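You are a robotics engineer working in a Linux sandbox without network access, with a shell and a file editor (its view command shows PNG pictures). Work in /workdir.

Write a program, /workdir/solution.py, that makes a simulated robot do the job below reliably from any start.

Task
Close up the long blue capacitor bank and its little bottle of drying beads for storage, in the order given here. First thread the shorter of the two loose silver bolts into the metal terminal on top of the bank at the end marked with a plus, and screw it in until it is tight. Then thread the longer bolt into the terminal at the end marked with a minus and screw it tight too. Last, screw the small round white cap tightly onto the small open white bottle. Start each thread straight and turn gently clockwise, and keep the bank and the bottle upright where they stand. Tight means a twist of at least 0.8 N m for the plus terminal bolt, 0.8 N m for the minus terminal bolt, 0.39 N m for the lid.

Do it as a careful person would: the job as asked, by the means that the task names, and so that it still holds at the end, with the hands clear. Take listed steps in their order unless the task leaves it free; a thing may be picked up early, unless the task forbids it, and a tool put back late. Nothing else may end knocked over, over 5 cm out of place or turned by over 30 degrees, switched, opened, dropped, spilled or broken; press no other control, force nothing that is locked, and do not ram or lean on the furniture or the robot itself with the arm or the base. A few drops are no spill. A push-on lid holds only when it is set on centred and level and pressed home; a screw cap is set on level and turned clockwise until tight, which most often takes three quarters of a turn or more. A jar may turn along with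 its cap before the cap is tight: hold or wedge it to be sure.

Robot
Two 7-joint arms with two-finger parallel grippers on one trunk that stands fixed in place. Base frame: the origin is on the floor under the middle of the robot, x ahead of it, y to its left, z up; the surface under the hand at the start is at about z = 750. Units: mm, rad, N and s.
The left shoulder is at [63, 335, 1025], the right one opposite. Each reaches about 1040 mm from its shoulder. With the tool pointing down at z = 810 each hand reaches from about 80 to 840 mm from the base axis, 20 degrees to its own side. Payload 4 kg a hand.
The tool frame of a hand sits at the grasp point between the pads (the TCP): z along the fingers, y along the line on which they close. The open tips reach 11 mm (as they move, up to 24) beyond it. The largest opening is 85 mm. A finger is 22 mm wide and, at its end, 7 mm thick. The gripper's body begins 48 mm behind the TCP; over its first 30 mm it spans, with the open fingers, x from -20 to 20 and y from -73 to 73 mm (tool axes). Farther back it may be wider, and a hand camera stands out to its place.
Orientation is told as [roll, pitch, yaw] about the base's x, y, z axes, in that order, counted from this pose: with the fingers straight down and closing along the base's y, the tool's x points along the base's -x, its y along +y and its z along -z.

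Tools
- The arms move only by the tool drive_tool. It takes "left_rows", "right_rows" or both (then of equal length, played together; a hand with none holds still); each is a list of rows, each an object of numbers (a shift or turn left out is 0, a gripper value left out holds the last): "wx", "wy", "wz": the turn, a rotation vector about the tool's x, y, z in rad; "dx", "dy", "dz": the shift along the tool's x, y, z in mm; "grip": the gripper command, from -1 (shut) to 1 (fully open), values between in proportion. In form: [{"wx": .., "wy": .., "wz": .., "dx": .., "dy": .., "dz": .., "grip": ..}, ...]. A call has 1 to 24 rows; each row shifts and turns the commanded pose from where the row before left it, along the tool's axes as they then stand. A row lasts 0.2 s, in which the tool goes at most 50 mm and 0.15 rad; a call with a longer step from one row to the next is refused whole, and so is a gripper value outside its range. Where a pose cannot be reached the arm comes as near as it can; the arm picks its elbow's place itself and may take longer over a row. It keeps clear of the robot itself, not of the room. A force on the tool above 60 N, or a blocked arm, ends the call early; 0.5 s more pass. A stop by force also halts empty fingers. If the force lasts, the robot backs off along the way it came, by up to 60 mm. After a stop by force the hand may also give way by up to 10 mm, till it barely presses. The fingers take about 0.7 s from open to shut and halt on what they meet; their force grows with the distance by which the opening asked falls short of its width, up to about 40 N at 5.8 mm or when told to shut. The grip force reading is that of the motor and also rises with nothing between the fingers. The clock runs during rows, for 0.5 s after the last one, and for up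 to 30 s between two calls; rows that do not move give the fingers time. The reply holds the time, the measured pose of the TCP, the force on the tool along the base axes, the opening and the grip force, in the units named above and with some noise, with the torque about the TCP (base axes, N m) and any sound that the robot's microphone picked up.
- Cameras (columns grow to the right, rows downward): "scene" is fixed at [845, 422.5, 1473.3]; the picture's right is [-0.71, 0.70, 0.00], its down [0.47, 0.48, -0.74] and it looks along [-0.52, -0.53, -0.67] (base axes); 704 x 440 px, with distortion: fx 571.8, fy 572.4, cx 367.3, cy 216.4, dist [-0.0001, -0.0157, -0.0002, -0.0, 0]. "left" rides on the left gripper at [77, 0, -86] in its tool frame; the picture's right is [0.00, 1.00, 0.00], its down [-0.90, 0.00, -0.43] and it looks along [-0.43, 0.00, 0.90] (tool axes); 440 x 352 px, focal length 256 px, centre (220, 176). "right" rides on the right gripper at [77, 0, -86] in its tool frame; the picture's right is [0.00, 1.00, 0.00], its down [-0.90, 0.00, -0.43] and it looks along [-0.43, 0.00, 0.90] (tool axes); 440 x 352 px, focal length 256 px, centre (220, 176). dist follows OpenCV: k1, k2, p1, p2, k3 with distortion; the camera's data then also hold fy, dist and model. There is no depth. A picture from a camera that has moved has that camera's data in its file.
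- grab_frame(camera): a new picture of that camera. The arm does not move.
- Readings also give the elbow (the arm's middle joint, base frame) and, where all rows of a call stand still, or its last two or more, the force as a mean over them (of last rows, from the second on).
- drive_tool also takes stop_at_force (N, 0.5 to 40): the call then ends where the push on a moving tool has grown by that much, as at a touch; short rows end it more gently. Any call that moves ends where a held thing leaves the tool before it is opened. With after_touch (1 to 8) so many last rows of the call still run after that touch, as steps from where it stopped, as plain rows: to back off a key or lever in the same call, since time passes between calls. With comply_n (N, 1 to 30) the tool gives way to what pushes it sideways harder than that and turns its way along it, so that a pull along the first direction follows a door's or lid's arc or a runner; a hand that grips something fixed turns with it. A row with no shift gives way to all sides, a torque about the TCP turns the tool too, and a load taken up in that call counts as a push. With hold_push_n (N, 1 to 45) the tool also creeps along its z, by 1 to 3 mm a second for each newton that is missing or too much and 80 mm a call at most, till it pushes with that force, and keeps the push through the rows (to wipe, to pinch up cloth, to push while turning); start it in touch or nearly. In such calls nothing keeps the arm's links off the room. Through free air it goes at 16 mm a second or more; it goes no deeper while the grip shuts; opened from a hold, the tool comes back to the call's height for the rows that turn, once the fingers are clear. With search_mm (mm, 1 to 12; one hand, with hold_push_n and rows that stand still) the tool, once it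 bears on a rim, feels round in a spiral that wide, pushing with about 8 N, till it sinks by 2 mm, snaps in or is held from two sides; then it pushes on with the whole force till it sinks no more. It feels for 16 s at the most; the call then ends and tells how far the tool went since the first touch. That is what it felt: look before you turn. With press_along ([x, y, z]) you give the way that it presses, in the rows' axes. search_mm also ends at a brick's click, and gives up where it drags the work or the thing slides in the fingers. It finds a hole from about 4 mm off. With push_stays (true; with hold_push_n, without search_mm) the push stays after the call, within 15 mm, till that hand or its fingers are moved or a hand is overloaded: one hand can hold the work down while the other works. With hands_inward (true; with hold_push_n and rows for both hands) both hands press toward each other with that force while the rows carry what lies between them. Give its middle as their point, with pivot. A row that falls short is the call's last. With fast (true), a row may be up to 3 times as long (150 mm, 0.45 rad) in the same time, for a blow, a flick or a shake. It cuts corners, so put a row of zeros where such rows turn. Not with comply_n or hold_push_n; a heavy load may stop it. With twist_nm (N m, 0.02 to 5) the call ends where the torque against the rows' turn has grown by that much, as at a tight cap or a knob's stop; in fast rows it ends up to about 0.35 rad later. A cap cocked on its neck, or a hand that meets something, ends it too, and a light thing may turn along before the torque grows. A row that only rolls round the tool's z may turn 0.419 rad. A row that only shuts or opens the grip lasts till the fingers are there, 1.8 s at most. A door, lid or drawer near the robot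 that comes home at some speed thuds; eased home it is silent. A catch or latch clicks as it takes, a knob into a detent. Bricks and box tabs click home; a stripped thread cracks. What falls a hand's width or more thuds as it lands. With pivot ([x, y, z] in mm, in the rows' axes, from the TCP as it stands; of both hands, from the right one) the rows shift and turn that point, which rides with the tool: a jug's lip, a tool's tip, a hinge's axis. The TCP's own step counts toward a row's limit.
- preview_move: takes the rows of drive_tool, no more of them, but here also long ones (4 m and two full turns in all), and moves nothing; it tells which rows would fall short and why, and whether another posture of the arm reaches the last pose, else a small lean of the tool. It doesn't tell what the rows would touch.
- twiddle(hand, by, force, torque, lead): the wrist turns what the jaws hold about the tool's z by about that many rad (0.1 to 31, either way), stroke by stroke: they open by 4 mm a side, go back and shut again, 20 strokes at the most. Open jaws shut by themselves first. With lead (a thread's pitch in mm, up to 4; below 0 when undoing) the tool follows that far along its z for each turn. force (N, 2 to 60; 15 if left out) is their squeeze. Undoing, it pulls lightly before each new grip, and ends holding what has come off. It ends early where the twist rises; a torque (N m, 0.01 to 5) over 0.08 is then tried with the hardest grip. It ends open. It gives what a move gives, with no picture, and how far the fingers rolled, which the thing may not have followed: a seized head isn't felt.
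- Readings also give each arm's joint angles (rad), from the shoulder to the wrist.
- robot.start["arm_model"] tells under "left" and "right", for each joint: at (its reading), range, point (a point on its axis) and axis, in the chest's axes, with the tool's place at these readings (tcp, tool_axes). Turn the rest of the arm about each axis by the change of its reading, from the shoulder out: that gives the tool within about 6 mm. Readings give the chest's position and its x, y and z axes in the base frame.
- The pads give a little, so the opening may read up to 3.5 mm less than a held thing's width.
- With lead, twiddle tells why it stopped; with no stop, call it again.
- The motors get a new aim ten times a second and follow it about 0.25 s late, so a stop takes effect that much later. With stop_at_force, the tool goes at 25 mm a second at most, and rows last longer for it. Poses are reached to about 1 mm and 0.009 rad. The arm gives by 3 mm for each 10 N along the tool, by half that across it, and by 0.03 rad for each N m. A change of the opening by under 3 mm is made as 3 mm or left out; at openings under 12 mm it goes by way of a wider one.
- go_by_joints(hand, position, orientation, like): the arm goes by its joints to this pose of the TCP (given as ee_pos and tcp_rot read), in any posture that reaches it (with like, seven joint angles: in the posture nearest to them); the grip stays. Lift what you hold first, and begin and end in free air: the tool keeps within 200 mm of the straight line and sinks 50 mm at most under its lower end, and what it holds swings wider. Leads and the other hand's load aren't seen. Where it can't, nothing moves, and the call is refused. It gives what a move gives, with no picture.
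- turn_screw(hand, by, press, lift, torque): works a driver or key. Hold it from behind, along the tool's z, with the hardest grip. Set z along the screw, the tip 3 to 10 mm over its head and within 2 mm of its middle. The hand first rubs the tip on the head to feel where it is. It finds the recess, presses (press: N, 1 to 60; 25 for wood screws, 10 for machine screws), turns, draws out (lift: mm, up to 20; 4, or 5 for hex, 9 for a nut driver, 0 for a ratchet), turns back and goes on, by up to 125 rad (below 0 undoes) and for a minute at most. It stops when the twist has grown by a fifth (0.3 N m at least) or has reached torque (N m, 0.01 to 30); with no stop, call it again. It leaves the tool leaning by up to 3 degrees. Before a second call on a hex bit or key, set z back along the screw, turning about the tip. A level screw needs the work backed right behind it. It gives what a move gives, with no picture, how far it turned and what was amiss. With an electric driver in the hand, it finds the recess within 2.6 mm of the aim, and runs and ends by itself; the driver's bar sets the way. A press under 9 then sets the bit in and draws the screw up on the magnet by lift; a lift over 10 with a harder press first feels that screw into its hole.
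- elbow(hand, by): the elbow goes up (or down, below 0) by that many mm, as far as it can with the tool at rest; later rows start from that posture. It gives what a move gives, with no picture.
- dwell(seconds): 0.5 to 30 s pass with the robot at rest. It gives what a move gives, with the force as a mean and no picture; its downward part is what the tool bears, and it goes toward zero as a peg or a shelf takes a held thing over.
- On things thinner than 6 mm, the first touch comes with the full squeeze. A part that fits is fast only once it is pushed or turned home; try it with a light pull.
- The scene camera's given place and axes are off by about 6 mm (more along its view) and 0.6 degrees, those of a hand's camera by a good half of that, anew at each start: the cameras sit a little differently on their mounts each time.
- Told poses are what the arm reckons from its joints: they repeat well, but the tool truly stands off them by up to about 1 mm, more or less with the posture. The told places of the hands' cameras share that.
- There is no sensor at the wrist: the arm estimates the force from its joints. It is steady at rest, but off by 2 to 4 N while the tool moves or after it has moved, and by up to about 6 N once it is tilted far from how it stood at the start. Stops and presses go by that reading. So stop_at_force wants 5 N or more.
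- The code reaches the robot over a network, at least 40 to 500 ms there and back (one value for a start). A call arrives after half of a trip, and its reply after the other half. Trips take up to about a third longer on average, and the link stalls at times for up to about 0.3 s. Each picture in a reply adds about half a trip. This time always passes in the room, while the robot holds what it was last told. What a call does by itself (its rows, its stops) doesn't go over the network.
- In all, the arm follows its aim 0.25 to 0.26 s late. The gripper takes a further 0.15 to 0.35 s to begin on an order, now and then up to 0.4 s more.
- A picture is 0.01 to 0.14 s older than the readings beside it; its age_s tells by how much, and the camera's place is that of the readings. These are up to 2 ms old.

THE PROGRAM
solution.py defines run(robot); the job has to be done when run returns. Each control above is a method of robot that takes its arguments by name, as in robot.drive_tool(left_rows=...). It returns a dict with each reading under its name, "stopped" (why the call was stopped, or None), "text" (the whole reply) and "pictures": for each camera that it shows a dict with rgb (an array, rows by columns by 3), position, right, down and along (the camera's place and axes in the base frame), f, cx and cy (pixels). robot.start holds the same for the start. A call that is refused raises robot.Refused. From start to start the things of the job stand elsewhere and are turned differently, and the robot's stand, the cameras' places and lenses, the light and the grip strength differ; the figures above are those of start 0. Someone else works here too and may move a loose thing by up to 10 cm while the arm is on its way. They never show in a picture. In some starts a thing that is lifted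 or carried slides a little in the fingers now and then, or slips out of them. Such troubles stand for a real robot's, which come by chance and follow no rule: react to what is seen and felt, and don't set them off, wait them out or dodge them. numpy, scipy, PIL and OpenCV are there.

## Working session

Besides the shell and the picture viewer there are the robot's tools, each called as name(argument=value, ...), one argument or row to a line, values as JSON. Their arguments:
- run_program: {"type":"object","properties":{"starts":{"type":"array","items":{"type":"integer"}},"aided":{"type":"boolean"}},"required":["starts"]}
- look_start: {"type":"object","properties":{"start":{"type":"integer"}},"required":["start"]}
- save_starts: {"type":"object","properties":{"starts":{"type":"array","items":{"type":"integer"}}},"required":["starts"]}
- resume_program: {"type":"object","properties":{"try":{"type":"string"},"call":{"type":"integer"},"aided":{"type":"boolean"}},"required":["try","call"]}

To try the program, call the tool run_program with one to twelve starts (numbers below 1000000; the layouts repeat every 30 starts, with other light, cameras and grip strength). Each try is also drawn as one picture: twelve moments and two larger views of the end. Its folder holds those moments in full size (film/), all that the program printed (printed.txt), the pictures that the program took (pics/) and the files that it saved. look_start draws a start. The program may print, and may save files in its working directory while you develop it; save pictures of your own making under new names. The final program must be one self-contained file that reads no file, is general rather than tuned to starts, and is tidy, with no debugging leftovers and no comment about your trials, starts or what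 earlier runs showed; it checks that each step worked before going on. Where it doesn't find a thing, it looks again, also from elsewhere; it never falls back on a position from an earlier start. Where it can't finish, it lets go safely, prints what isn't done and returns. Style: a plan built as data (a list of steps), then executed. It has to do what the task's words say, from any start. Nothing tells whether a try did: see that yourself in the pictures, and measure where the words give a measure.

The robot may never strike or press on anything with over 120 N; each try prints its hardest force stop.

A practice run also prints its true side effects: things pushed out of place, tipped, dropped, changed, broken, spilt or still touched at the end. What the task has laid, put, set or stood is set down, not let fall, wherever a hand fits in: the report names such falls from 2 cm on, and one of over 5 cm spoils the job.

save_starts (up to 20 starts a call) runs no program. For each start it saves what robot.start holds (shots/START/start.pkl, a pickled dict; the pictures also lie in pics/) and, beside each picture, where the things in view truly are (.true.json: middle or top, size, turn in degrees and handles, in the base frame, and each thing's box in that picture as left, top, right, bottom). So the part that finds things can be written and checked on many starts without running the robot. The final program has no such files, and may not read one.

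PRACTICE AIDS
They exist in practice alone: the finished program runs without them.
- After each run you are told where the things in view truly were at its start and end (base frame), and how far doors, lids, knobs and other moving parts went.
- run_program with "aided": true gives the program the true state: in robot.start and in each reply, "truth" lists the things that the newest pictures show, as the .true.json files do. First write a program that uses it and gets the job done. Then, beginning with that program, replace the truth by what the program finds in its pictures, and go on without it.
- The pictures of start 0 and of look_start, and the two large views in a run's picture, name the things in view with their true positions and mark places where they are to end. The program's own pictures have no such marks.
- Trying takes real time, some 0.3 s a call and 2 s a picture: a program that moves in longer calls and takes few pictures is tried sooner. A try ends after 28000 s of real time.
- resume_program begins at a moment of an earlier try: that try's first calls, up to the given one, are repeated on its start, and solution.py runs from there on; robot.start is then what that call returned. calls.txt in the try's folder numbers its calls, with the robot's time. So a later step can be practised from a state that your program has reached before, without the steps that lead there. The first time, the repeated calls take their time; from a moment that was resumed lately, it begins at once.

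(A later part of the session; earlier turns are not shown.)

run_program(
  starts=[403,404,405,406,407,408,409,410,411,412,413,414],
)

```text
start 403: the program ran to its end; ended at 2663 s after 825 calls; force stops 0; side effects: plus bolt tipped; picture: runs/104_start403/film.png
truly, at the start (base frame, mm): supercapacitor bank middle [501.0, -180.0, 821.0], turned -1.0 degrees; silica gel bottle middle [306.0, 13.0, 782.0], turned -57.0 degrees; plus terminal bolt middle [380.0, -280.0, 776.0], turned 90.0 degrees; lid middle [370.0, 20.0, 756.0], turned 90.0 degrees; minus terminal bolt middle [380.0, -120.0, 784.0], turned 90.0 degrees; plus terminal nut middle [380.0, -280.0, 765.0], turned to 90.0 degrees (shut 0.0, open 7862.0); plus terminal washer middle [380.0, -280.0, 758.0], slid to -0.2 (shut 0.0, open 27.0); insulating tape middle [620.0, 50.0, 759.0], turned 90.0 degrees; minus terminal nut middle [380.0, -120.0, 765.0], turned to 90.0 degrees (shut 0.0, open 12470.0); minus terminal washer middle [380.0, -120.0, 758.0], slid to -0.2 (shut 0.0, open 43.0); steel parts dish middle [650.0, 245.0, 771.0], turned 90.0 degrees; nine-volt battery middle [718.0, 65.0, 774.0], turned 75.0 degrees
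truly, at the end (base frame, mm): supercapacitor bank middle [501.0, -180.0, 821.0], turned -1.0 degrees; silica gel bottle middle [306.0, 13.0, 782.0], turned -57.0 degrees; black box lid middle [626.0, -684.0, 813.0], turned 105.0 degrees; pen pot middle [595.0, 470.0, 799.0], turned 90.0 degrees; black storage box middle [626.0, -684.0, 789.0], turned 105.0 degrees; disc case lid middle [628.0, -690.0, 760.0], turned to -0.0 degrees (shut 0.0, open 175.0); clear disc case middle [628.0, -690.0, 754.0], turned 105.0 degrees; black test probe middle [728.0, -493.0, 756.0], turned 57.0 degrees; black probe lead middle [772.0, -543.0, 754.0]; yellow duster middle [752.0, 437.0, 751.0], its own corners [[855.0, 337.0, 751.0], [854.0, 534.0, 751.0], [656.0, 534.0, 751.0], [657.0, 337.0, 752.0]], 100% lying open
truly, parts that move: plus terminal nut turns from 0 (shut) to 7862 (open) degrees: 90 at the start, 90 to 90 on the way, 90 at the end; plus terminal washer slides from 0 (shut) to 27 (open) mm: -0.2 at the start, -0.2 to -0 on the way, -0.2 at the end; minus terminal nut turns from 0 (shut) to 12470 (open) degrees: 90 at the start, 90 to 90 on the way, 90 at the end; minus terminal washer slides from 0 (shut) to 43 (open) mm: -0.2 at the start, -0.2 to -0.2 on the way, -0.2 at the end; disc case lid turns from 0 (shut) to 175 (open) degrees: -0 at the start, -0 to -0 on the way, -0 at the end; red probe-end clip lever turns from 0 (shut) to 38 (open) degrees: 3.4 at the start, 3.4 to 3.4 on the way, 3.4 at the end; black probe-end clip lever turns from 0 (shut) to 38 (open) degrees: 3.1 at the start, 3.1 to 3.1 on the way, 3.1 at the end; multimeter range dial turns from 0 (shut) to 180 (open) degrees: 54 at the start, 54 to 54 on the way, 54 at the end
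Could not thread the short bolt into the plus terminal: the right hand was stopped in row 8 (right hand): the held thing left the tool; the commanded pose is now the measured one.
Could not stand the short bolt up if it lies: the right hand was stopped in row 24 (right hand): the held thing left the tool; the commanded pose is now the measured one.
Could not thread the short bolt into the plus terminal: the right hand was stopped in row 13 (right hand): the held thing left the tool; the commanded pose is now the measured one.
Could not find the short bolt: the short bolt is not to be seen.
Could not find the short bolt: the short bolt is not to be seen.
Could not find the short bolt: the short bolt is not to be seen.
Could not find the short bolt: the short bolt is not to be seen.
Could not find the short bolt: the short bolt is not to be seen.
Could not find the short bolt: the short bolt is not to be seen.
Could not find the short bolt: the short bolt is not to be seen.
Not done: find the short bolt; note what else is on the table; stand the short bolt up if it lies; stand the long bolt up if it lies; pick up the short bolt; thread the short bolt into the plus terminal; screw the short bolt in; tighten the short bolt; pick up the long bolt; thread the long bolt into the minus terminal; screw the long bolt in; tighten the long bolt; pick up the cap; set the cap on the bottle; take hold of the bottle; screw the cap tight.

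start 404: the program ran to its end; ended at 1429 s after 607 calls; force stops 0; side effects: none; picture: runs/104_start404/film.png
truly, at the start (base frame, mm): supercapacitor bank middle [452.0, -165.0, 821.0], turned -110.0 degrees; silica gel bottle middle [396.0, 302.0, 782.0], turned 104.0 degrees; minus terminal bolt middle [330.0, -70.0, 784.0], turned 90.0 degrees; plus terminal bolt middle [330.0, -230.0, 776.0], turned 90.0 degrees; lid middle [320.0, 70.0, 756.0], turned 90.0 degrees; insulating tape middle [570.0, 100.0, 759.0], turned 90.0 degrees; minus terminal nut middle [330.0, -70.0, 765.0], turned to 90.0 degrees (shut 0.0, open 12470.0); plus terminal nut middle [330.0, -230.0, 765.0], turned to 90.0 degrees (shut 0.0, open 7862.0); minus terminal washer middle [330.0, -70.0, 758.0], slid to -0.2 (shut 0.0, open 43.0); plus terminal washer middle [330.0, -230.0, 758.0], slid to -0.2 (shut 0.0, open 27.0); steel parts dish middle [600.0, 295.0, 771.0], turned 90.0 degrees; nine-volt battery middle [668.0, 115.0, 774.0], turned 75.0 degrees; round battery middle [665.0, 190.0, 757.0], turned 78.0 degrees; nine-volt battery middle [680.0, 65.0, 774.0], turned 100.0 degrees
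truly, at the end (base frame, mm): supercapacitor bank middle [453.0, -167.0, 821.0], turned -110.0 degrees; silica gel bottle middle [397.0, 302.0, 782.0], turned 103.0 degrees; black box lid middle [576.0, -634.0, 813.0], turned 105.0 degrees; black storage box middle [576.0, -634.0, 789.0], turned 105.0 degrees; minus terminal bolt middle [395.0, -323.0, 919.0], turned 151.0 degrees; minus terminal nut middle [395.0, -323.0, 900.0], turned to 90.0 degrees (shut 0.0, open 12470.0); disc case lid middle [578.0, -640.0, 760.0], turned to -0.0 degrees (shut 0.0, open 175.0); minus terminal washer middle [395.0, -323.0, 894.0], slid to -0.1 (shut 0.0, open 43.0); clear disc case middle [578.0, -640.0, 754.0], turned 105.0 degrees; lid middle [397.0, 302.0, 812.0], turned -136.0 degrees; black test probe middle [678.0, -443.0, 756.0], turned 57.0 degrees; black probe lead middle [722.0, -493.0, 754.0]; red probe-end clip lever middle [724.0, -433.0, 764.0], turned to 3.4 degrees (shut 0.0, open 38.0); red probe-end clip middle [727.0, -430.0, 758.0], turned -95.0 degrees; black probe-end clip lever middle [708.0, -381.0, 761.0], turned to 3.1 degrees (shut 0.0, open 38.0); steel parts dish middle [600.0, 295.0, 771.0], turned 90.0 degrees
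truly, parts that move: minus terminal nut turns from 0 (shut) to 12470 (open) degrees: 90 at the start, 90 to 90 on the way, 90 at the end; plus terminal nut turns from 0 (shut) to 7862 (open) degrees: 90 at the start, 90 to 90 on the way, 90 at the end; minus terminal washer slides from 0 (shut) to 43 (open) mm: -0.2 at the start, -0.2 to -0 on the way, -0.1 at the end; plus terminal washer slides from 0 (shut) to 27 (open) mm: -0.2 at the start, -0.2 to 0 on the way, -0.1 at the end; disc case lid turns from 0 (shut) to 175 (open) degrees: -0 at the start, -0 to -0 on the way, -0 at the end; red probe-end clip lever turns from 0 (shut) to 38 (open) degrees: 3.4 at the start, 3.4 to 3.4 on the way, 3.4 at the end; black probe-end clip lever turns from 0 (shut) to 38 (open) degrees: 3.1 at the start, 3.1 to 3.1 on the way, 3.1 at the end; multimeter hold button slides from 0 (shut) to 2 (open) mm: -0 at the start, -0 to -0 on the way, -0 at the end
Both bolts and the cap are screwed on.

start 405: the program ran to its end; ended at 1308 s after 549 calls; force stops 0; side effects: none; picture: runs/104_start405/film.png
truly, at the start (base frame, mm): supercapacitor bank middle [558.0, -123.0, 821.0], turned -72.0 degrees; silica gel bottle middle [338.0, 441.0, 782.0], turned -24.0 degrees; plus terminal bolt middle [330.0, -180.0, 776.0], turned 90.0 degrees; minus terminal bolt middle [330.0, -20.0, 784.0], turned 90.0 degrees; plus terminal washer middle [330.0, -180.0, 758.0], slid to -0.2 (shut 0.0, open 27.0); minus terminal nut middle [330.0, -20.0, 765.0], turned to 90.0 degrees (shut 0.0, open 12470.0); minus terminal washer middle [330.0, -20.0, 758.0], slid to -0.2 (shut 0.0, open 43.0); steel parts dish middle [600.0, 345.0, 771.0], turned 90.0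 degrees; pen pot middle [545.0, 570.0, 799.0], turned 90.0 degrees; lid middle [320.0, 120.0, 756.0], turned 90.0 degrees; insulating tape middle [570.0, 150.0, 759.0], turned 90.0 degrees; multimeter middle [739.0, -235.0, 766.0], turned 83.0 degrees; multimeter range dial middle [756.0, -237.0, 784.0], turned to 54.0 degrees (shut 0.0, open 180.0)
truly, at the end (base frame, mm): supercapacitor bank middle [558.0, -123.0, 821.0], turned -73.0 degrees; silica gel bottle middle [338.0, 441.0, 782.0], turned -25.0 degrees; black box lid middle [576.0, -584.0, 813.0], turned 105.0 degrees; black storage box middle [576.0, -584.0, 789.0], turned 105.0 degrees; disc case lid middle [578.0, -590.0, 760.0], turned to -0.0 degrees (shut 0.0, open 175.0); lid middle [338.0, 441.0, 812.0], turned -119.0 degrees; clear disc case middle [578.0, -590.0, 754.0], turned 105.0 degrees; blank disc middle [663.0, -721.0, 811.0], turned -150.0 degrees; blank disc middle [663.0, -720.0, 807.0], turned 90.0 degrees; minus terminal bolt middle [608.0, -282.0, 919.0], turned 144.0 degrees; shrink-wrapped pack of blank discs middle [664.0, -721.0, 782.0], turned 90.0 degrees; minus terminal nut middle [608.0, -282.0, 900.0], turned to 90.0 degrees (shut 0.0, open 12470.0); minus terminal washer middle [608.0, -282.0, 894.0], slid to -0.0 (shut 0.0, open 43.0); offcut of white wire middle [644.0, -769.0, 778.0]; disc spindle middle [664.0, -721.0, 804.0], turned 90.0 degrees; steel parts dish middle [600.0, 345.0, 771.0], turned 90.0 degrees
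truly, parts that move: plus terminal washer slides from 0 (shut) to 27 (open) mm: -0.2 at the start, -0.2 to 0 on the way, -0 at the end; minus terminal nut turns from 0 (shut) to 12470 (open) degrees: 90 at the start, 90 to 90 on the way, 90 at the end; minus terminal washer slides from 0 (shut) to 43 (open) mm: -0.2 at the start, -0.2 to -0 on the way, -0 at the end; multimeter range dial turns from 0 (shut) to 180 (open) degrees: 54 at the start, 54 to 54 on the way, 54 at the end; disc case lid turns from 0 (shut) to 175 (open) degrees: -0 at the start, -0 to -0 on the way, -0 at the end; plus terminal nut turns from 0 (shut) to 7862 (open) degrees: 90 at the start, 90 to 90 on the way, 90 at the end; black probe-end clip lever turns from 0 (shut) to 38 (open) degrees: 3.1 at the start, 3.1 to 3.1 on the way, 3.1 at the end; red probe-end clip lever turns from 0 (shut) to 38 (open) degrees: 3.4 at the start, 3.4 to 3.4 on the way, 3.4 at the end
Both bolts and the cap are screwed on.

start 406: the program ran to its end; ended at 1914 s after 784 calls; force stops 0; side effects: none; picture: runs/104_start406/film.png
truly, at the start (base frame, mm): supercapacitor bank middle [589.0, -72.0, 821.0], turned -87.0 degrees; silica gel bottle middle [461.0, 497.0, 782.0], turned -72.0 degrees; minus terminal bolt middle [380.0, 30.0, 784.0], turned 90.0 degrees; plus terminal bolt middle [380.0, -130.0, 776.0], turned 90.0 degrees; plus terminal nut middle [380.0, -130.0, 765.0], turned to 90.0 degrees (shut 0.0, open 7862.0); minus terminal nut middle [380.0, 30.0, 765.0], turned to 90.0 degrees (shut 0.0, open 12470.0); plus terminal washer middle [380.0, -130.0, 758.0], slid to -0.2 (shut 0.0, open 27.0); minus terminal washer middle [380.0, 30.0, 758.0],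 slid to -0.2 (shut 0.0, open 43.0); lid middle [370.0, 170.0, 756.0], turned 90.0 degrees
truly, at the end (base frame, mm): supercapacitor bank middle [589.0, -73.0, 821.0], turned -87.0 degrees; silica gel bottle middle [462.0, 498.0, 782.0], turned -86.0 degrees; lid middle [462.0, 498.0, 812.0], turned -125.0 degrees; black box lid middle [626.0, -534.0, 813.0], turned 105.0 degrees; pen pot middle [595.0, 620.0, 799.0], turned 90.0 degrees; black storage box middle [626.0, -534.0, 789.0], turned 105.0 degrees; disc case lid middle [628.0, -540.0, 760.0], turned to -0.0 degrees (shut 0.0, open 175.0); clear disc case middle [628.0, -540.0, 754.0], turned 105.0 degrees; blank disc middle [713.0, -671.0, 811.0], turned -150.0 degrees; blank disc middle [713.0, -670.0, 807.0], turned 90.0 degrees; shrink-wrapped pack of blank discs middle [714.0, -671.0, 782.0], turned 90.0 degrees; offcut of white wire middle [694.0, -719.0, 778.0]; minus terminal bolt middle [598.0, -239.0, 919.0], turned 154.0 degrees; disc spindle middle [714.0, -671.0, 804.0], turned 90.0 degrees; steel parts dish middle [650.0, 395.0, 771.0], turned 90.0 degrees; minus terminal nut middle [598.0, -239.0, 900.0], turned to 90.0 degrees (shut 0.0, open 12470.0)
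truly, parts that move: plus terminal nut turns from 0 (shut) to 7862 (open) degrees: 90 at the start, 48.2 to 90 on the way, 48.3 at the end; minus terminal nut turns from 0 (shut) to 12470 (open) degrees: 90 at the start, 90 to 90 on the way, 90 at the end; plus terminal washer slides from 0 (shut) to 27 (open) mm: -0.2 at the start, -0.2 to 0 on the way, -0.1 at the end; minus terminal washer slides from 0 (shut) to 43 (open) mm: -0.2 at the start, -0.2 to -0 on the way, -0.1 at the end; disc case lid turns from 0 (shut) to 175 (open) degrees: -0 at the start, -0 to -0 on the way, -0 at the end; black probe-end clip lever turns from 0 (shut) to 38 (open) degrees: 3.1 at the start, 3.1 to 3.1 on the way, 3.1 at the end; red probe-end clip lever turns from 0 (shut) to 38 (open) degrees: 3.4 at the start, 3.4 to 3.4 on the way, 3.4 at the end; multimeter range dial turns from 0 (shut) to 180 (open) degrees: 54 at the start, 54 to 54 on the way, 54 at the end
Could not thread the short bolt into the plus terminal: the right hand was stopped in row 9 (right hand): the held thing left the tool; the commanded pose is now the measured one.
Both bolts and the cap are screwed on.

start 407: the program ran to its end; ended at 1548 s after 679 calls; force stops 0; side effects: none; picture: runs/104_start407/film.png
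truly, at the start (base frame, mm): supercapacitor bank middle [613.0, -190.0, 821.0], turned -75.0 degrees; silica gel bottle middle [381.0, 154.0, 782.0], turned 47.0 degrees; plus terminal bolt middle [430.0, -230.0, 776.0], turned 90.0 degrees; minus terminal bolt middle [430.0, -70.0, 784.0], turned 90.0 degrees; plus terminal nut middle [430.0, -230.0, 765.0], turned to 90.0 degrees (shut 0.0, open 7862.0); plus terminal washer middle [430.0, -230.0, 758.0], slid to -0.2 (shut 0.0, open 27.0); minus terminal nut middle [430.0, -70.0, 765.0], turned to 90.0 degrees (shut 0.0, open 12470.0); minus terminal washer middle [430.0, -70.0, 758.0], slid to -0.2 (shut 0.0, open 43.0); lid middle [420.0, 70.0, 756.0], turned 90.0 degrees
truly, at the end (base frame, mm): supercapacitor bank middle [613.0, -190.0, 821.0], turned -75.0 degrees; silica gel bottle middle [382.0, 151.0, 782.0], turned 39.0 degrees; black box lid middle [676.0, -634.0, 813.0], turned 105.0 degrees; minus terminal bolt middle [655.0, -351.0, 919.0], turned 136.0 degrees; minus terminal nut middle [655.0, -351.0, 900.0], turned to 90.0 degrees (shut 0.0, open 12470.0); minus terminal washer middle [655.0, -351.0, 894.0], slid to -0.1 (shut 0.0, open 43.0); black storage box middle [676.0, -634.0, 789.0], turned 105.0 degrees; disc case lid middle [678.0, -640.0, 760.0], turned to -0.0 degrees (shut 0.0, open 175.0); clear disc case middle [678.0, -640.0, 754.0], turned 105.0 degrees; blank disc middle [763.0, -771.0, 811.0], turned -150.0 degrees; blank disc middle [763.0, -770.0, 809.0], turned 170.0 degrees; blank disc middle [763.0, -770.0, 807.0], turned 90.0 degrees; shrink-wrapped pack of blank discs middle [764.0, -771.0, 782.0], turned 90.0 degrees; black test probe middle [778.0, -443.0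, 756.0], turned 57.0 degrees
truly, parts that move: plus terminal nut turns from 0 (shut) to 7862 (open) degrees: 90 at the start, 90 to 90 on the way, 90 at the end; plus terminal washer slides from 0 (shut) to 27 (open) mm: -0.2 at the start, -0.2 to 0 on the way, -0.1 at the end; minus terminal nut turns from 0 (shut) to 12470 (open) degrees: 90 at the start, 90 to 90 on the way, 90 at the end; minus terminal washer slides from 0 (shut) to 43 (open) mm: -0.2 at the start, -0.2 to -0 on the way, -0.1 at the end; disc case lid turns from 0 (shut) to 175 (open) degrees: -0 at the start, -0 to -0 on the way, -0 at the end; black probe-end clip lever turns from 0 (shut) to 38 (open) degrees: 3.1 at the start, 3.1 to 3.1 on the way, 3.1 at the end; multimeter range dial turns from 0 (shut) to 180 (open) degrees: 54 at the start, 54 to 54 on the way, 54 at the end; minus spring washer slides from 0 (shut) to 44 (open) mm: 0.3 at the start, 0.3 to 0.3 on the way, 0.3 at the end
Both bolts and the cap are screwed on.

start 408: the program ran to its end; ended at 1732 s after 767 calls; force stops 0; side effects: none; picture: runs/104_start408/film.png
truly, at the start (base frame, mm): supercapacitor bank middle [614.0, -49.0, 821.0], turned -106.0 degrees; silica gel bottle middle [371.0, 342.0, 782.0], turned -150.0 degrees; plus terminal bolt middle [380.0, -130.0, 776.0], turned 90.0 degrees; minus terminal bolt middle [380.0, 30.0, 784.0], turned 90.0 degrees; plus terminal nut middle [380.0, -130.0, 765.0], turned to 90.0 degrees (shut 0.0, open 7862.0); plus terminal washer middle [380.0, -130.0, 758.0], slid to -0.2 (shut 0.0, open 27.0); minus terminal nut middle [380.0, 30.0, 765.0], turned to 90.0 degrees (shut 0.0, open 12470.0); minus terminal washer middle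 [380.0, 30.0, 758.0], slid to -0.2 (shut 0.0, open 43.0); lid middle [370.0, 170.0, 756.0], turned 90.0 degrees
truly, at the end (base frame, mm): supercapacitor bank middle [613.0, -50.0, 821.0], turned -106.0 degrees; silica gel bottle middle [364.0, 347.0, 782.0], turned -148.0 degrees; black box lid middle [626.0, -534.0, 813.0], turned 105.0 degrees; black storage box middle [626.0, -534.0, 789.0], turned 105.0 degrees; disc case lid middle [628.0, -540.0, 760.0], turned to -0.0 degrees (shut 0.0, open 175.0); clear disc case middle [628.0, -540.0, 754.0], turned 105.0 degrees; blank disc middle [713.0, -671.0, 811.0], turned -150.0 degrees; lid middle [364.0, 347.0, 812.0], turned -138.0 degrees; shrink-wrapped pack of blank discs middle [714.0, -671.0, 782.0], turned 90.0 degrees; offcut of white wire middle [694.0, -719.0, 778.0]; disc spindle middle [714.0, -671.0, 804.0], turned 90.0 degrees; minus terminal bolt middle [567.0, -210.0, 919.0], turned 158.0 degrees; minus terminal nut middle [567.0, -210.0, 900.0], turned to 90.0 degrees (shut 0.0, open 12470.0); minus terminal washer middle [567.0, -210.0, 894.0], slid to -0.1 (shut 0.0, open 43.0)
truly, parts that move: plus terminal nut turns from 0 (shut) to 7862 (open) degrees: 90 at the start, 90 to 90 on the way, 90 at the end; plus terminal washer slides from 0 (shut) to 27 (open) mm: -0.2 at the start, -0.2 to -0 on the way, -0.1 at the end; minus terminal nut turns from 0 (shut) to 12470 (open) degrees: 90 at the start, 90 to 90 on the way, 90 at the end; minus terminal washer slides from 0 (shut) to 43 (open) mm: -0.2 at the start, -0.2 to -0 on the way, -0.1 at the end; disc case lid turns from 0 (shut) to 175 (open) degrees: -0 at the start, -0 to -0 on the way, -0 at the end; black probe-end clip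 lever turns from 0 (shut) to 38 (open) degrees: 3.1 at the start, 3.1 to 3.1 on the way, 3.1 at the end; red probe-end clip lever turns from 0 (shut) to 38 (open) degrees: 3.4 at the start, 3.4 to 3.4 on the way, 3.4 at the end; multimeter range dial turns from 0 (shut) to 180 (open) degrees: 54 at the start, 54 to 54 on the way, 54 at the end
Could not take hold of the bottle: the cap is not where it was.
Both bolts and the cap are screwed on.

start 409: the program ran to its end; ended at 1681 s after 754 calls; force stops 0; side effects: none; picture: runs/104_start409/film.png
truly, at the start (base frame, mm): supercapacitor bank middle [638.0, -70.0, 821.0], turned -94.0 degrees; silica gel bottle middle [502.0, 380.0, 782.0], turned -71.0 degrees; plus terminal bolt middle [430.0, -130.0, 776.0], turned 90.0 degrees; minus terminal bolt middle [430.0, 30.0, 784.0], turned 90.0 degrees; lid middle [420.0, 170.0, 756.0], turned 90.0 degrees; plus terminal nut middle [430.0, -130.0, 765.0], turned to 90.0 degrees (shut 0.0, open 7862.0); plus terminal washer middle [430.0, -130.0, 758.0], slid to -0.2 (shut 0.0, open 27.0); minus terminal nut middle [430.0, 30.0, 765.0], turned to 90.0 degrees (shut 0.0, open 12470.0); minus terminal washer middle [430.0, 30.0, 758.0], slid to -0.2 (shut 0.0, open 43.0)
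truly, at the end (base frame, mm): supercapacitor bank middle [637.0, -71.0, 821.0], turned -94.0 degrees; silica gel bottle middle [501.0, 378.0, 782.0], turned -84.0 degrees; black box lid middle [676.0, -534.0, 813.0], turned 105.0 degrees; lid middle [501.0, 378.0, 812.0], turned -154.0 degrees; black storage box middle [676.0, -534.0, 789.0], turned 105.0 degrees; disc case lid middle [678.0, -540.0, 760.0], turned to -0.0 degrees (shut 0.0, open 175.0); clear disc case middle [678.0, -540.0, 754.0], turned 105.0 degrees; blank disc middle [764.0, -670.0, 811.0], turned -150.0 degrees; blank disc middle [764.0, -670.0, 809.0], turned 170.0 degrees; minus terminal bolt middle [626.0, -237.0, 919.0], turned -169.0 degrees; shrink-wrapped pack of blank discs middle [764.0, -670.0, 782.0], turned 90.0 degrees; offcut of white wire middle [744.0, -718.0, 778.0]; minus terminal nut middle [626.0, -237.0, 900.0], turned to 90.0 degrees (shut 0.0, open 12470.0); minus terminal washer middle [626.0, -237.0, 894.0], slid to -0.1 (shut 0.0, open 43.0); steel parts dish middle [700.0, 395.0, 771.0], turned 90.0 degrees; disc spindle middle [764.0, -670.0, 804.0], turned 90.0 degrees
truly, parts that move: plus terminal nut turns from 0 (shut) to 7862 (open) degrees: 90 at the start, 90 to 90 on the way, 90 at the end; plus terminal washer slides from 0 (shut) to 27 (open) mm: -0.2 at the start, -0.2 to 0 on the way, -0.1 at the end; minus terminal nut turns from 0 (shut) to 12470 (open) degrees: 90 at the start, 90 to 90 on the way, 90 at the end; minus terminal washer slides from 0 (shut) to 43 (open) mm: -0.2 at the start, -0.2 to -0 on the way, -0.1 at the end; disc case lid turns from 0 (shut) to 175 (open) degrees: -0 at the start, -0 to -0 on the way, -0 at the end; black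 probe-end clip lever turns from 0 (shut) to 38 (open) degrees: 3.1 at the start, 3.1 to 3.1 on the way, 3.1 at the end; multimeter range dial turns from 0 (shut) to 180 (open) degrees: 54 at the start, 54 to 54 on the way, 54 at the end; minus spring washer slides from 0 (shut) to 44 (open) mm: 0.3 at the start, 0.3 to 0.3 on the way, 0.3 at the end
Could not thread the long bolt into the minus terminal: the right hand was stopped in row 6 (right hand): the held thing left the tool; the commanded pose is now the measured one.
Both bolts and the cap are screwed on.

start 410: the program ran to its end; ended at 1671 s after 693 calls; force stops 0; side effects: none; picture: runs/104_start410/film.png
truly, at the start (base frame, mm): supercapacitor bank middle [574.0, -140.0, 821.0], turned -98.0 degrees; silica gel bottle middle [377.0, 322.0, 782.0], turned -8.0 degrees; plus terminal bolt middle [430.0, -180.0, 776.0], turned 90.0 degrees; plus terminal nut middle [430.0, -180.0, 765.0], turned to 90.0 degrees (shut 0.0, open 7862.0); minus terminal bolt middle [430.0, -20.0, 784.0], turned 90.0 degrees; plus terminal washer middle [430.0, -180.0, 758.0], slid to -0.2 (shut 0.0, open 27.0); minus terminal nut middle [430.0, -20.0, 765.0], turned to 90.0 degrees (shut 0.0, open 12470.0); minus terminal washer middle [430.0, -20.0, 758.0], slid to -0.2 (shut 0.0, open 43.0); lid middle [420.0, 120.0, 756.0], turned 90.0 degrees
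truly, at the end (base frame, mm): supercapacitor bank middle [574.0, -139.0, 821.0], turned -99.0 degrees; silica gel bottle middle [385.0, 318.0, 782.0], turned -7.0 degrees; black box lid middle [676.0, -584.0, 813.0], turned 105.0 degrees; minus terminal bolt middle [547.0, -303.0, 919.0], turned 155.0 degrees; minus terminal nut middle [547.0, -303.0, 900.0], turned to 90.0 degrees (shut 0.0, open 12470.0); minus terminal washer middle [547.0, -303.0, 894.0], slid to -0.1 (shut 0.0, open 43.0); black storage box middle [676.0, -584.0, 789.0], turned 105.0 degrees; disc case lid middle [678.0, -590.0, 760.0], turned to -0.0 degrees (shut 0.0, open 175.0); clear disc case middle [678.0, -590.0, 754.0], turned 105.0 degrees; lid middle [385.0, 318.0, 812.0], turned -130.0 degrees
truly, parts that move: plus terminal nut turns from 0 (shut) to 7862 (open) degrees: 90 at the start, 90 to 90 on the way, 90 at the end; plus terminal washer slides from 0 (shut) to 27 (open) mm: -0.2 at the start, -0.2 to -0 on the way, -0.1 at the end; minus terminal nut turns from 0 (shut) to 12470 (open) degrees: 90 at the start, 90 to 90 on the way, 90 at the end; minus terminal washer slides from 0 (shut) to 43 (open) mm: -0.2 at the start, -0.2 to -0 on the way, -0.1 at the end; disc case lid turns from 0 (shut) to 175 (open) degrees: -0 at the start, -0 to -0 on the way, -0 at the end; black probe-end clip lever turns from 0 (shut) to 38 (open) degrees: 3.1 at the start, 3.1 to 3.1 on the way, 3.1 at the end; multimeter hold button slides from 0 (shut) to 2 (open) mm: -0 at the start, -0 to -0 on the way, -0 at the end; minus spring washer slides from 0 (shut) to 44 (open) mm: 0.3 at the start, 0.3 to 0.3 on the way, 0.3 at the end
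Both bolts and the cap are screwed on.

start 411: the program ran to its end; ended at 2388 s after 1080 calls; force stops 0; side effects: gel bottle tipped; gel bottle was pushed out of place; picture: runs/104_start411/film.png
truly, at the start (base frame, mm): supercapacitor bank middle [555.0, -84.0, 821.0], turned 112.0 degrees; silica gel bottle middle [379.0, 286.0, 782.0], turned -144.0 degrees; plus terminal bolt middle [380.0, -130.0, 776.0], turned 90.0 degrees; minus terminal bolt middle [380.0, 30.0, 784.0], turned 90.0 degrees; plus terminal nut middle [380.0, -130.0, 765.0], turned to 90.0 degrees (shut 0.0, open 7862.0); plus terminal washer middle [380.0, -130.0, 758.0], slid to -0.2 (shut 0.0, open 27.0); minus terminal nut middle [380.0, 30.0, 765.0], turned to 90.0 degrees (shut 0.0, open 12470.0); minus terminal washer middle [380.0, 30.0, 758.0], slid to -0.2 (shut 0.0, open 43.0); lid middle [370.0, 170.0, 756.0], turned 90.0 degrees; insulating tape middle [620.0, 200.0, 759.0], turned 90.0 degrees
truly, at the end (base frame, mm): supercapacitor bank middle [555.0, -84.0, 821.0], turned 111.0 degrees; silica gel bottle middle [368.0, 353.0, 765.0], turned -123.0 degrees; black box lid middle [626.0, -534.0, 813.0], turned 105.0 degrees; black storage box middle [626.0, -534.0, 789.0], turned 105.0 degrees; disc case lid middle [628.0, -540.0, 760.0], turned to -0.0 degrees (shut 0.0, open 175.0); clear disc case middle [628.0, -540.0, 754.0], turned 105.0 degrees; blank disc middle [713.0, -671.0, 811.0], turned -150.0 degrees; blank disc middle [713.0, -670.0, 809.0], turned 170.0 degrees; blank disc middle [713.0, -671.0, 808.0], turned 130.0 degrees; blank disc middle [713.0, -670.0, 807.0], turned 90.0 degrees; shrink-wrapped pack of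 blank discs middle [714.0, -671.0, 782.0], turned 90.0 degrees; offcut of white wire middle [694.0, -719.0, 778.0]; disc spindle middle [714.0, -671.0, 804.0], turned 90.0 degrees; lid middle [343.0, 369.0, 765.0], turned -121.0 degrees; plus terminal bolt middle [612.0, -233.0, 911.0], turned 169.0 degrees; plus terminal nut middle [612.0, -233.0, 900.0], turned to 90.0 degrees (shut 0.0, open 7862.0)
truly, parts that move: plus terminal nut turns from 0 (shut) to 7862 (open) degrees: 90 at the start, 90 to 90 on the way, 90 at the end; plus terminal washer slides from 0 (shut) to 27 (open) mm: -0.2 at the start, -0.2 to -0 on the way, -0.1 at the end; minus terminal nut turns from 0 (shut) to 12470 (open) degrees: 90 at the start, 90 to 90 on the way, 90 at the end; minus terminal washer slides from 0 (shut) to 43 (open) mm: -0.2 at the start, -0.2 to 0 on the way, -0.1 at the end; disc case lid turns from 0 (shut) to 175 (open) degrees: -0 at the start, -0 to -0 on the way, -0 at the end; black probe-end clip lever turns from 0 (shut) to 38 (open) degrees: 3.1 at the start, 3.1 to 3.1 on the way, 3.1 at the end; red probe-end clip lever turns from 0 (shut) to 38 (open) degrees: 3.4 at the start, 3.4 to 3.4 on the way, 3.4 at the end; multimeter range dial turns from 0 (shut) to 180 (open) degrees: 54 at the start, 54 to 54 on the way, 54 at the end
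Could not find the cap: the cap is not to be seen.
Could not screw the cap tight: the left hand missed the cap.
Could not find the bottle: the bottle is not to be seen.
Could not find the bottle: the bottle is not to be seen.
Could not find the bottle: the bottle is not to be seen.
Could not find the bottle: the bottle is not to be seen.
Could not find the bottle: the bottle is not to be seen.
Could not find the bottle: the bottle is not to be seen.
Could not find the bottle: the bottle is not to be seen.
Not done: find the bottle; find the long bolt; find the short bolt; note what else is on the table; stand the short bolt up if it lies; stand the long bolt up if it lies; pick up the cap; set the cap on the bottle; take hold of the bottle; screw the cap tight.

start 412: the program ran to its end; ended at 1696 s after 664 calls; force stops 0; side effects: none; picture: runs/104_start412/film.png
truly, at the start (base frame, mm): supercapacitor bank middle [402.0, -132.0, 821.0], turned -95.0 degrees; silica gel bottle middle [399.0, 238.0, 782.0], turned 130.0 degrees; lid middle [320.0, 120.0, 756.0], turned 90.0 degrees; insulating tape middle [570.0, 150.0, 759.0], turned 90.0 degrees; plus terminal bolt middle [330.0, -180.0, 776.0], turned 90.0 degrees; minus terminal bolt middle [330.0, -20.0, 784.0], turned 90.0 degrees; plus terminal washer middle [330.0, -180.0, 758.0], slid to -0.2 (shut 0.0, open 27.0); steel parts dish middle [600.0, 345.0, 771.0], turned 90.0 degrees; minus terminal nut middle [330.0, -20.0, 765.0], turned to 90.0 degrees (shut 0.0, open 12470.0); nine-volt battery middle [668.0, 165.0, 774.0], turned 75.0 degrees; minus terminal washer middle [330.0, -20.0, 758.0], slid to -0.2 (shut 0.0, open 43.0); round battery middle [665.0,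 241.0, 757.0], turned 78.0 degrees
truly, at the end (base frame, mm): supercapacitor bank middle [403.0, -136.0, 821.0], turned -96.0 degrees; silica gel bottle middle [398.0, 241.0, 782.0], turned 122.0 degrees; black box lid middle [576.0, -584.0, 813.0], turned 105.0 degrees; pen pot middle [545.0, 570.0, 799.0], turned 90.0 degrees; black storage box middle [576.0, -584.0, 789.0], turned 105.0 degrees; disc case lid middle [578.0, -590.0, 760.0], turned to -0.0 degrees (shut 0.0, open 175.0); clear disc case middle [578.0, -590.0, 754.0], turned 105.0 degrees; minus terminal bolt middle [385.0, -302.0, 919.0], turned 137.0 degrees; blank disc middle [664.0, -720.0, 811.0], turned -150.0 degrees; minus terminal nut middle [385.0, -302.0, 900.0], turned to 90.0 degrees (shut 0.0, open 12470.0); minus spring washer middle [385.0, -302.0, 896.0], slid to 0.3 (shut 0.0, open 44.0); minus terminal washer middle [385.0, -302.0, 894.0], slid to -0.1 (shut 0.0, open 43.0); shrink-wrapped pack of blank discs middle [664.0, -720.0, 782.0], turned 90.0 degrees; disc spindle middle [664.0, -720.0, 804.0], turned 90.0 degrees; yellow duster middle [702.0, 537.0, 751.0], its own corners [[805.0, 437.0, 751.0], [804.0, 634.0, 751.0], [605.0, 634.0, 751.0], [607.0, 437.0, 752.0]], 100% lying open; steel parts dish middle [600.0, 345.0, 771.0], turned 90.0 degrees
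truly, parts that move: plus terminal washer slides from 0 (shut) to 27 (open) mm: -0.2 at the start, -0.2 to -0 on the way, -0.1 at the end; minus terminal nut turns from 0 (shut) to 12470 (open) degrees: 90 at the start, 90 to 90 on the way, 90 at the end; minus terminal washer slides from 0 (shut) to 43 (open) mm: -0.2 at the start, -0.2 to -0 on the way, -0.1 at the end; disc case lid turns from 0 (shut) to 175 (open) degrees: -0 at the start, -0 to -0 on the way, -0 at the end; power strip switch turns from -11 (shut) to 11 (open) degrees: -11 at the start, -11 to -11 on the way, -11 at the end; black probe-end clip lever turns from 0 (shut) to 38 (open) degrees: 3.1 at the start, 3.1 to 3.1 on the way, 3.1 at the end; multimeter range dial turns from 0 (shut) to 180 (open) degrees: 54 at the start, 54 to 54 on the way, 54 at the end; multimeter hold button slides from 0 (shut) to 2 (open) mm: -0 at the start, -0 to -0 on the way, -0 at the end
The long bolt is as tight as both hands can turn it, but they felt only 0.78 N m.
Both bolts and the cap are screwed on.

start 413: the program ran to its end; ended at 1438 s after 605 calls; force stops 0; side effects: none; picture: runs/104_start413/film.png
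truly, at the start (base frame, mm): supercapacitor bank middle [550.0, -137.0, 821.0], turned 96.0 degrees; silica gel bottle middle [400.0, 419.0, 782.0], turned -19.0 degrees; lid middle [370.0, 120.0, 756.0], turned 90.0 degrees; minus terminal bolt middle [380.0, -20.0, 784.0], turned 90.0 degrees; plus terminal bolt middle [380.0, -180.0, 776.0], turned 90.0 degrees; minus terminal nut middle [380.0, -20.0, 765.0], turned to 90.0 degrees (shut 0.0, open 12470.0); insulating tape middle [620.0, 150.0, 759.0], turned 90.0 degrees; plus terminal nut middle [380.0, -180.0, 765.0], turned to 90.0 degrees (shut 0.0, open 7862.0); minus terminal washer middle [380.0, -20.0, 758.0], slid to -0.2 (shut 0.0, open 43.0); plus terminal washer middle [380.0, -180.0, 758.0], slid to -0.2 (shut 0.0, open 27.0); steel parts dish middle [650.0, 345.0, 771.0], turned 90.0 degrees
truly, at the end (base frame, mm): supercapacitor bank middle [550.0, -137.0, 821.0], turned 95.0 degrees; silica gel bottle middle [400.0, 420.0, 782.0], turned -22.0 degrees; black box lid middle [626.0, -584.0, 813.0], turned 105.0 degrees; pen pot middle [595.0, 570.0, 799.0], turned 90.0 degrees; lid middle [400.0, 420.0, 812.0], turned -126.0 degrees; black storage box middle [626.0, -584.0, 789.0], turned 105.0 degrees; plus terminal bolt middle [563.0, -296.0, 911.0], turned 169.0 degrees; disc case lid middle [628.0, -590.0, 760.0], turned to -0.0 degrees (shut 0.0, open 175.0); plus terminal nut middle [563.0, -296.0, 900.0], turned to 90.0 degrees (shut 0.0, open 7862.0); clear disc case middle [628.0, -590.0, 754.0], turned 105.0 degrees; plus terminal washer middle [563.0, -296.0, 894.0], slid to -0.1 (shut 0.0, open 27.0); steel parts dish middle [650.0, 345.0, 771.0], turned 90.0 degrees; black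 test probe middle [728.0, -393.0, 756.0], turned 57.0 degrees; black probe lead middle [772.0, -443.0, 754.0]
truly, parts that move: minus terminal nut turns from 0 (shut) to 12470 (open) degrees: 90 at the start, 90 to 90 on the way, 90 at the end; plus terminal nut turns from 0 (shut) to 7862 (open) degrees: 90 at the start, 90 to 90 on the way, 90 at the end; minus terminal washer slides from 0 (shut) to 43 (open) mm: -0.2 at the start, -0.2 to 0 on the way, -0.1 at the end; plus terminal washer slides from 0 (shut) to 27 (open) mm: -0.2 at the start, -0.2 to 0 on the way, -0.1 at the end; disc case lid turns from 0 (shut) to 175 (open) degrees: -0 at the start, -0 to -0 on the way, -0 at the end; multimeter range dial turns from 0 (shut) to 180 (open) degrees: 54 at the start, 54 to 54 on the way, 54 at the end; minus spring washer slides from 0 (shut) to 44 (open) mm: 0.3 at the start, 0.3 to 0.3 on the way, 0.3 at the end; multimeter hold button slides from 0 (shut) to 2 (open) mm: -0 at the start, -0 to -0 on the way, -0 at the end
Both bolts and the cap are screwed on.

start 414: the program ran to its end; ended at 1711 s after 695 calls; force stops 0; side effects: none; picture: runs/104_start414/film.png
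truly, at the start (base frame, mm): supercapacitor bank middle [632.0, -206.0, 821.0], turned 71.0 degrees; silica gel bottle middle [495.0, 333.0, 782.0], turned 98.0 degrees; minus terminal bolt middle [430.0, -70.0, 784.0], turned 90.0 degrees; plus terminal bolt middle [430.0, -230.0, 776.0], turned 90.0 degrees; lid middle [420.0, 70.0, 756.0], turned 90.0 degrees; plus terminal nut middle [430.0, -230.0, 765.0], turned to 90.0 degrees (shut 0.0, open 7862.0); minus terminal nut middle [430.0, -70.0, 765.0], turned to 90.0 degrees (shut 0.0, open 12470.0); plus terminal washer middle [430.0, -230.0, 758.0], slid to -0.2 (shut 0.0, open 27.0); minus terminal washer middle [430.0, -70.0, 758.0], slid to -0.2 (shut 0.0, open 43.0); insulating tape middle [670.0, 100.0, 759.0], turned 90.0 degrees; steel parts dish middle [700.0, 295.0, 771.0], turned 90.0 degrees
truly, at the end (base frame, mm): supercapacitor bank middle [632.0, -206.0, 821.0], turned 71.0 degrees; silica gel bottle middle [496.0, 330.0, 782.0], turned 85.0 degrees; plus terminal bolt middle [578.0, -356.0, 911.0], turned 174.0 degrees; plus terminal nut middle [578.0, -356.0, 900.0], turned to 90.0 degrees (shut 0.0, open 7862.0); plus terminal washer middle [578.0, -356.0, 894.0], slid to -0.1 (shut 0.0, open 27.0); black box lid middle [676.0, -634.0, 813.0], turned 105.0 degrees; pen pot middle [645.0, 520.0, 799.0], turned 90.0 degrees; black storage box middle [676.0, -634.0, 789.0], turned 105.0 degrees; lid middle [496.0, 330.0, 812.0], turned -148.0 degrees; disc case lid middle [678.0, -640.0, 760.0], turned to -0.0 degrees (shut 0.0, open 175.0); clear disc case middle [678.0, -640.0, 754.0], turned 105.0 degrees; black test probe middle [778.0, -443.0, 756.0], turned 57.0 degrees
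truly, parts that move: plus terminal nut turns from 0 (shut) to 7862 (open) degrees: 90 at the start, 90 to 90 on the way, 90 at the end; minus terminal nut turns from 0 (shut) to 12470 (open) degrees: 90 at the start, 90 to 90 on the way, 90 at the end; plus terminal washer slides from 0 (shut) to 27 (open) mm: -0.2 at the start, -0.2 to 0 on the way, -0.1 at the end; minus terminal washer slides from 0 (shut) to 43 (open) mm: -0.2 at the start, -0.2 to -0 on the way, -0.1 at the end; disc case lid turns from 0 (shut) to 175 (open) degrees: -0 at the start, -0 to -0 on the way, -0 at the end; multimeter hold button slides from 0 (shut) to 2 (open) mm: -0 at the start, -0 to -0 on the way, -0 at the end; black probe-end clip lever turns from 0 (shut) to 38 (open) degrees: 3.1 at the start, 3.1 to 3.1 on the way, 3.1 at the end; multimeter range dial turns from 0 (shut) to 180 (open) degrees: 54 at the start, 54 to 54 on the way, 54 at the end
Both bolts and the cap are screwed on.
```

```bash
cd /workdir; grep -n "def \|^class " solution.py | sed -n '60,200p' | cut -c1-110; head -c 1500 runs/104_start411/calls.txt
```

```text
470:def other_things(views, bare):
491:def off_line(points, start, end):
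497:def beside(points, start, end):
501:def clearance(balls, posts, table=True):
510:def hand_balls(position, axes, opening):
518:def roll_pitch_yaw(axes):
522:def row(shift=(0, 0, 0), rotation=(0, 0, 0)):
526:def grip_row(opening):
530:class Link:
533:    def __init__(self, robot):
536:    def call(self, tool, **arguments):
543:    def drive(self, rows, **options):
553:class Arm:
556:    def __init__(self, link, name):
567:    def read(self, what):
571:    def position(self):
575:    def axes(self):
579:    def opening(self):
583:    def hanging(self):
587:    def still_holds(self):
590:    def check_load(self):
594:    def view(self):
598:    def angle(self):
602:    def twist(self, point):
606:    def facing(self, point):
609:    def ease(self, position, axes):
614:    def frames(self, joints):
624:    def solve(self, positions, axes, joints, rounds=40):
635:    def follow(self, poses, scatter):
649:    def wrist_bend(self, positions, axes):
654:    def slack(self, series):
657:    def link_balls(self, joints):
664:    def rows_to(self, position, axes, step=40.0):
676:    def rows_about(self, point, angle, sink=0.0, step=0.14):
683:    def drive(self, rows, **options):
686:    def turn_about(self, point, angle, sink=0.0, **options):
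692:    def move(self, position, axes=None, step=40.0, within=None, **options):
704:    def glide(self, path):
712:    def feel_down(self, most, force=5.0):
720:    def touch_down(self, most):
724:    def rise(self, height):
728:    def grip(self, opening):
732:    def take(self, what, width, tolerance=2.5):
736:    def let_go(self):
741:    def swing_to(self, position, axes, joints):
750:    def swing_upright(self, position, axes):
758:class Load:
768:    def allow_for(self, swing, axes):
798:def side_pose(point, angle, hold, back=0.0, lift=0.0):
805:def tips_at(point, angle, dip=QUARTER):
811:def gap_between(balls, others):
816:def reach_down(arm, posts, place, rise, depth, dip, opening):
830:def leans(arms, point):
836:def gateway(turner, point, angle, height, obstacles):
847:def postures(arm, posts, poses, opening, resting=0):
859:def descent(arm, position, axes):
867:def carries(arm, posts, held, points, angles, dips, liking=1.0, opening=35.0, lift=LIFT):
879:def side_holds(holder, posts, point, hold):
889:def top_holds(turner, posts, point, dip):
900:def stances(arms, posts, point, hold, turnings, liking=np.ones_like):
917:class Table:
920:    def __init__(self, robot):
926:    def other(self, arm):
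929:    def posts(self, without=()):
941:    def floor(self, start, end):
947:    def travel(self, arm, position, axes, **options):
956:    def park(self, arm):
962:    def views(self):
965:    def look(self, arm):
973:    def look_closely(self, point, slant, arm=None, low=False):
992:    def survey(self):
1008:    def find_cap(self):
1021:    def calibrate(self, hand):
1036:    def find_bank(self):
1050:    def read_signs(self):
1057:    def find_bottle(self):
1065:    def bottle_at(self, place):
1072:    def look_where_lost(self, name):
1079:    def bolt_spots(self, views, bolt):
1081:        def ranked(points, z, search):
1090:    def vacant(self, foot):
1099:    def find_bolt(self, bolt):
1110:    def bolt_at(self, bolt, foot, upright):
1125:    def note_bolt(self, bolt, foot, axis):
1132:    def find_clutter(self):
1143:def peak(twists):
1148:def ring(radius):
1152:def held_swing(arm, view, forward):
1158:class Job(Table):
1161:    def __init__(self, robot):
1165:    def carrier(self):
1168:    def reach(self, arm, name, *how):
1173:    def pick(self, name, locate, width, hanging, reach):
1188:    def hover(self, arm):
1198:    def put_back(self, arm):
1205:    def flange_grip(self, bolt, slant):
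1210:    def open_spots(self, start, posts, distances):
1212:        def room(goal):
1221:    def lifting_moves(self, bolt, arm, posts):
1223:        def tippings(start, goal, lies, slant):
1228:        def layings(goal, liking, lift):
1245:    def sliding_moves(self, bolt, arm, posts):
1253:    def on_head(self, bolt):
1256:    def best_move(self, bolt):
1265:    def stand_bolt(self, bolt):
1281:    def come_down(self, move):
1292:    def draw_out(self, bolt, move):
1299:    def carry_over(self, bolt, move):
1313:    def bolt_leans(self, bolt, terminal):
1319:    def pick_bolt(self, bolt, terminal):
1332:        def locate(view, guess, search):
1342:    def bolt_stroke(self, arm, hole):
1355:    def start_bolt(self, bolt, terminal):
1381:    def thread_holds(self, arm):
1391:    def run_down(self, bolt, terminal):
1411:    def take_stance(self, point, without, ways, liking=np.ones_like):
1430:    def bring_turner(self, opening):
1439:    def leave_stance(self):
1454:    def turn_stepwise(self, centres, gauge, steps, enough=np.inf):
1463:    def tighten_bolt(self, bolt, terminal):
1486:    def twist_washer(self, centres, hold):
1490:        def sweep(enough=np.inf):
1508:    def pick_cap(self):
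1521:    def over_bottle(self, arm):
1524:    def set_cap(self):
1554:    def bottle_askew(self, angle):
1558:    def hold_bottle(self):
1560:        def liking(angle):
1576:    def screw_cap(self):
1581:        def gauge():
1584:        def regrip():
1602:    def square_bottle(self):
1612:    def back_off(self):
1659:def run(robot):
1 8.5 s go_by_joints
2 16.3 s go_by_joints
3 18.1 s drive_tool
4 18.1 s grab_frame
5 21.3 s drive_tool
6 21.4 s grab_frame
7 24.6 s drive_tool
8 24.6 s grab_frame
9 26.4 s drive_tool
10 26.5 s grab_frame
11 29.7 s drive_tool
12 29.7 s grab_frame
13 33.9 s drive_tool
14 34.8 s drive_tool
15 37.1 s drive_tool
16 37.2 s grab_frame
17 40.4 s drive_tool
18 40.5 s grab_frame
19 43.6 s drive_tool
20 43.7 s grab_frame
21 45.5 s drive_tool
22 45.6 s grab_frame
23 48.8 s drive_tool
24 48.8 s grab_frame
25 58.0 s drive_tool
26 59.0 s drive_tool
27 60.5 s drive_tool
28 60.6 s grab_frame
29 63.8 s drive_tool
30 63.9 s grab_frame
31 67.1 s drive_tool
32 67.1 s grab_frame
33 68.9 s drive_tool
34 69.0 s grab_frame
35 72.2 s drive_tool
36 72.2 s grab_frame
37 76.0 s drive_tool
38 77.0 s drive_tool
39 79.4 s drive_tool
40 79.4 s grab_frame
41 82.6 s drive_tool
42 82.7 s grab_frame
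43 85.9 s drive_tool
44 85.9 s grab_frame
45 87.7 s drive_tool
46 87.8 s grab_frame
47 91.0 s drive_tool
48 91.0 s grab_frame
49 100.8 s drive_tool
50 101.8 s drive_tool
51 105.1 s drive_tool
52 105.2 s grab_frame
53 106.8 s drive_tool
54 106.9 s grab_frame
55 108.7 s drive_tool
56 108.8 s grab_frame
57 114.2 s drive_tool
58 114.3 s grab_frame
59 115.7 s drive_tool
60 115.8 s grab_frame
61 117.5 s drive_tool
62 117.5 s grab_frame
63 122.4 s drive_tool
64 123.3 s drive_tool
65 128.7 s drive_tool
66 128.8 s grab_frame
67 130.6 s drive_tool
68 130.6 s grab_frame
69 132.1 s drive_tool
70 132.2 s grab_frame
71 137.6 s dri
```

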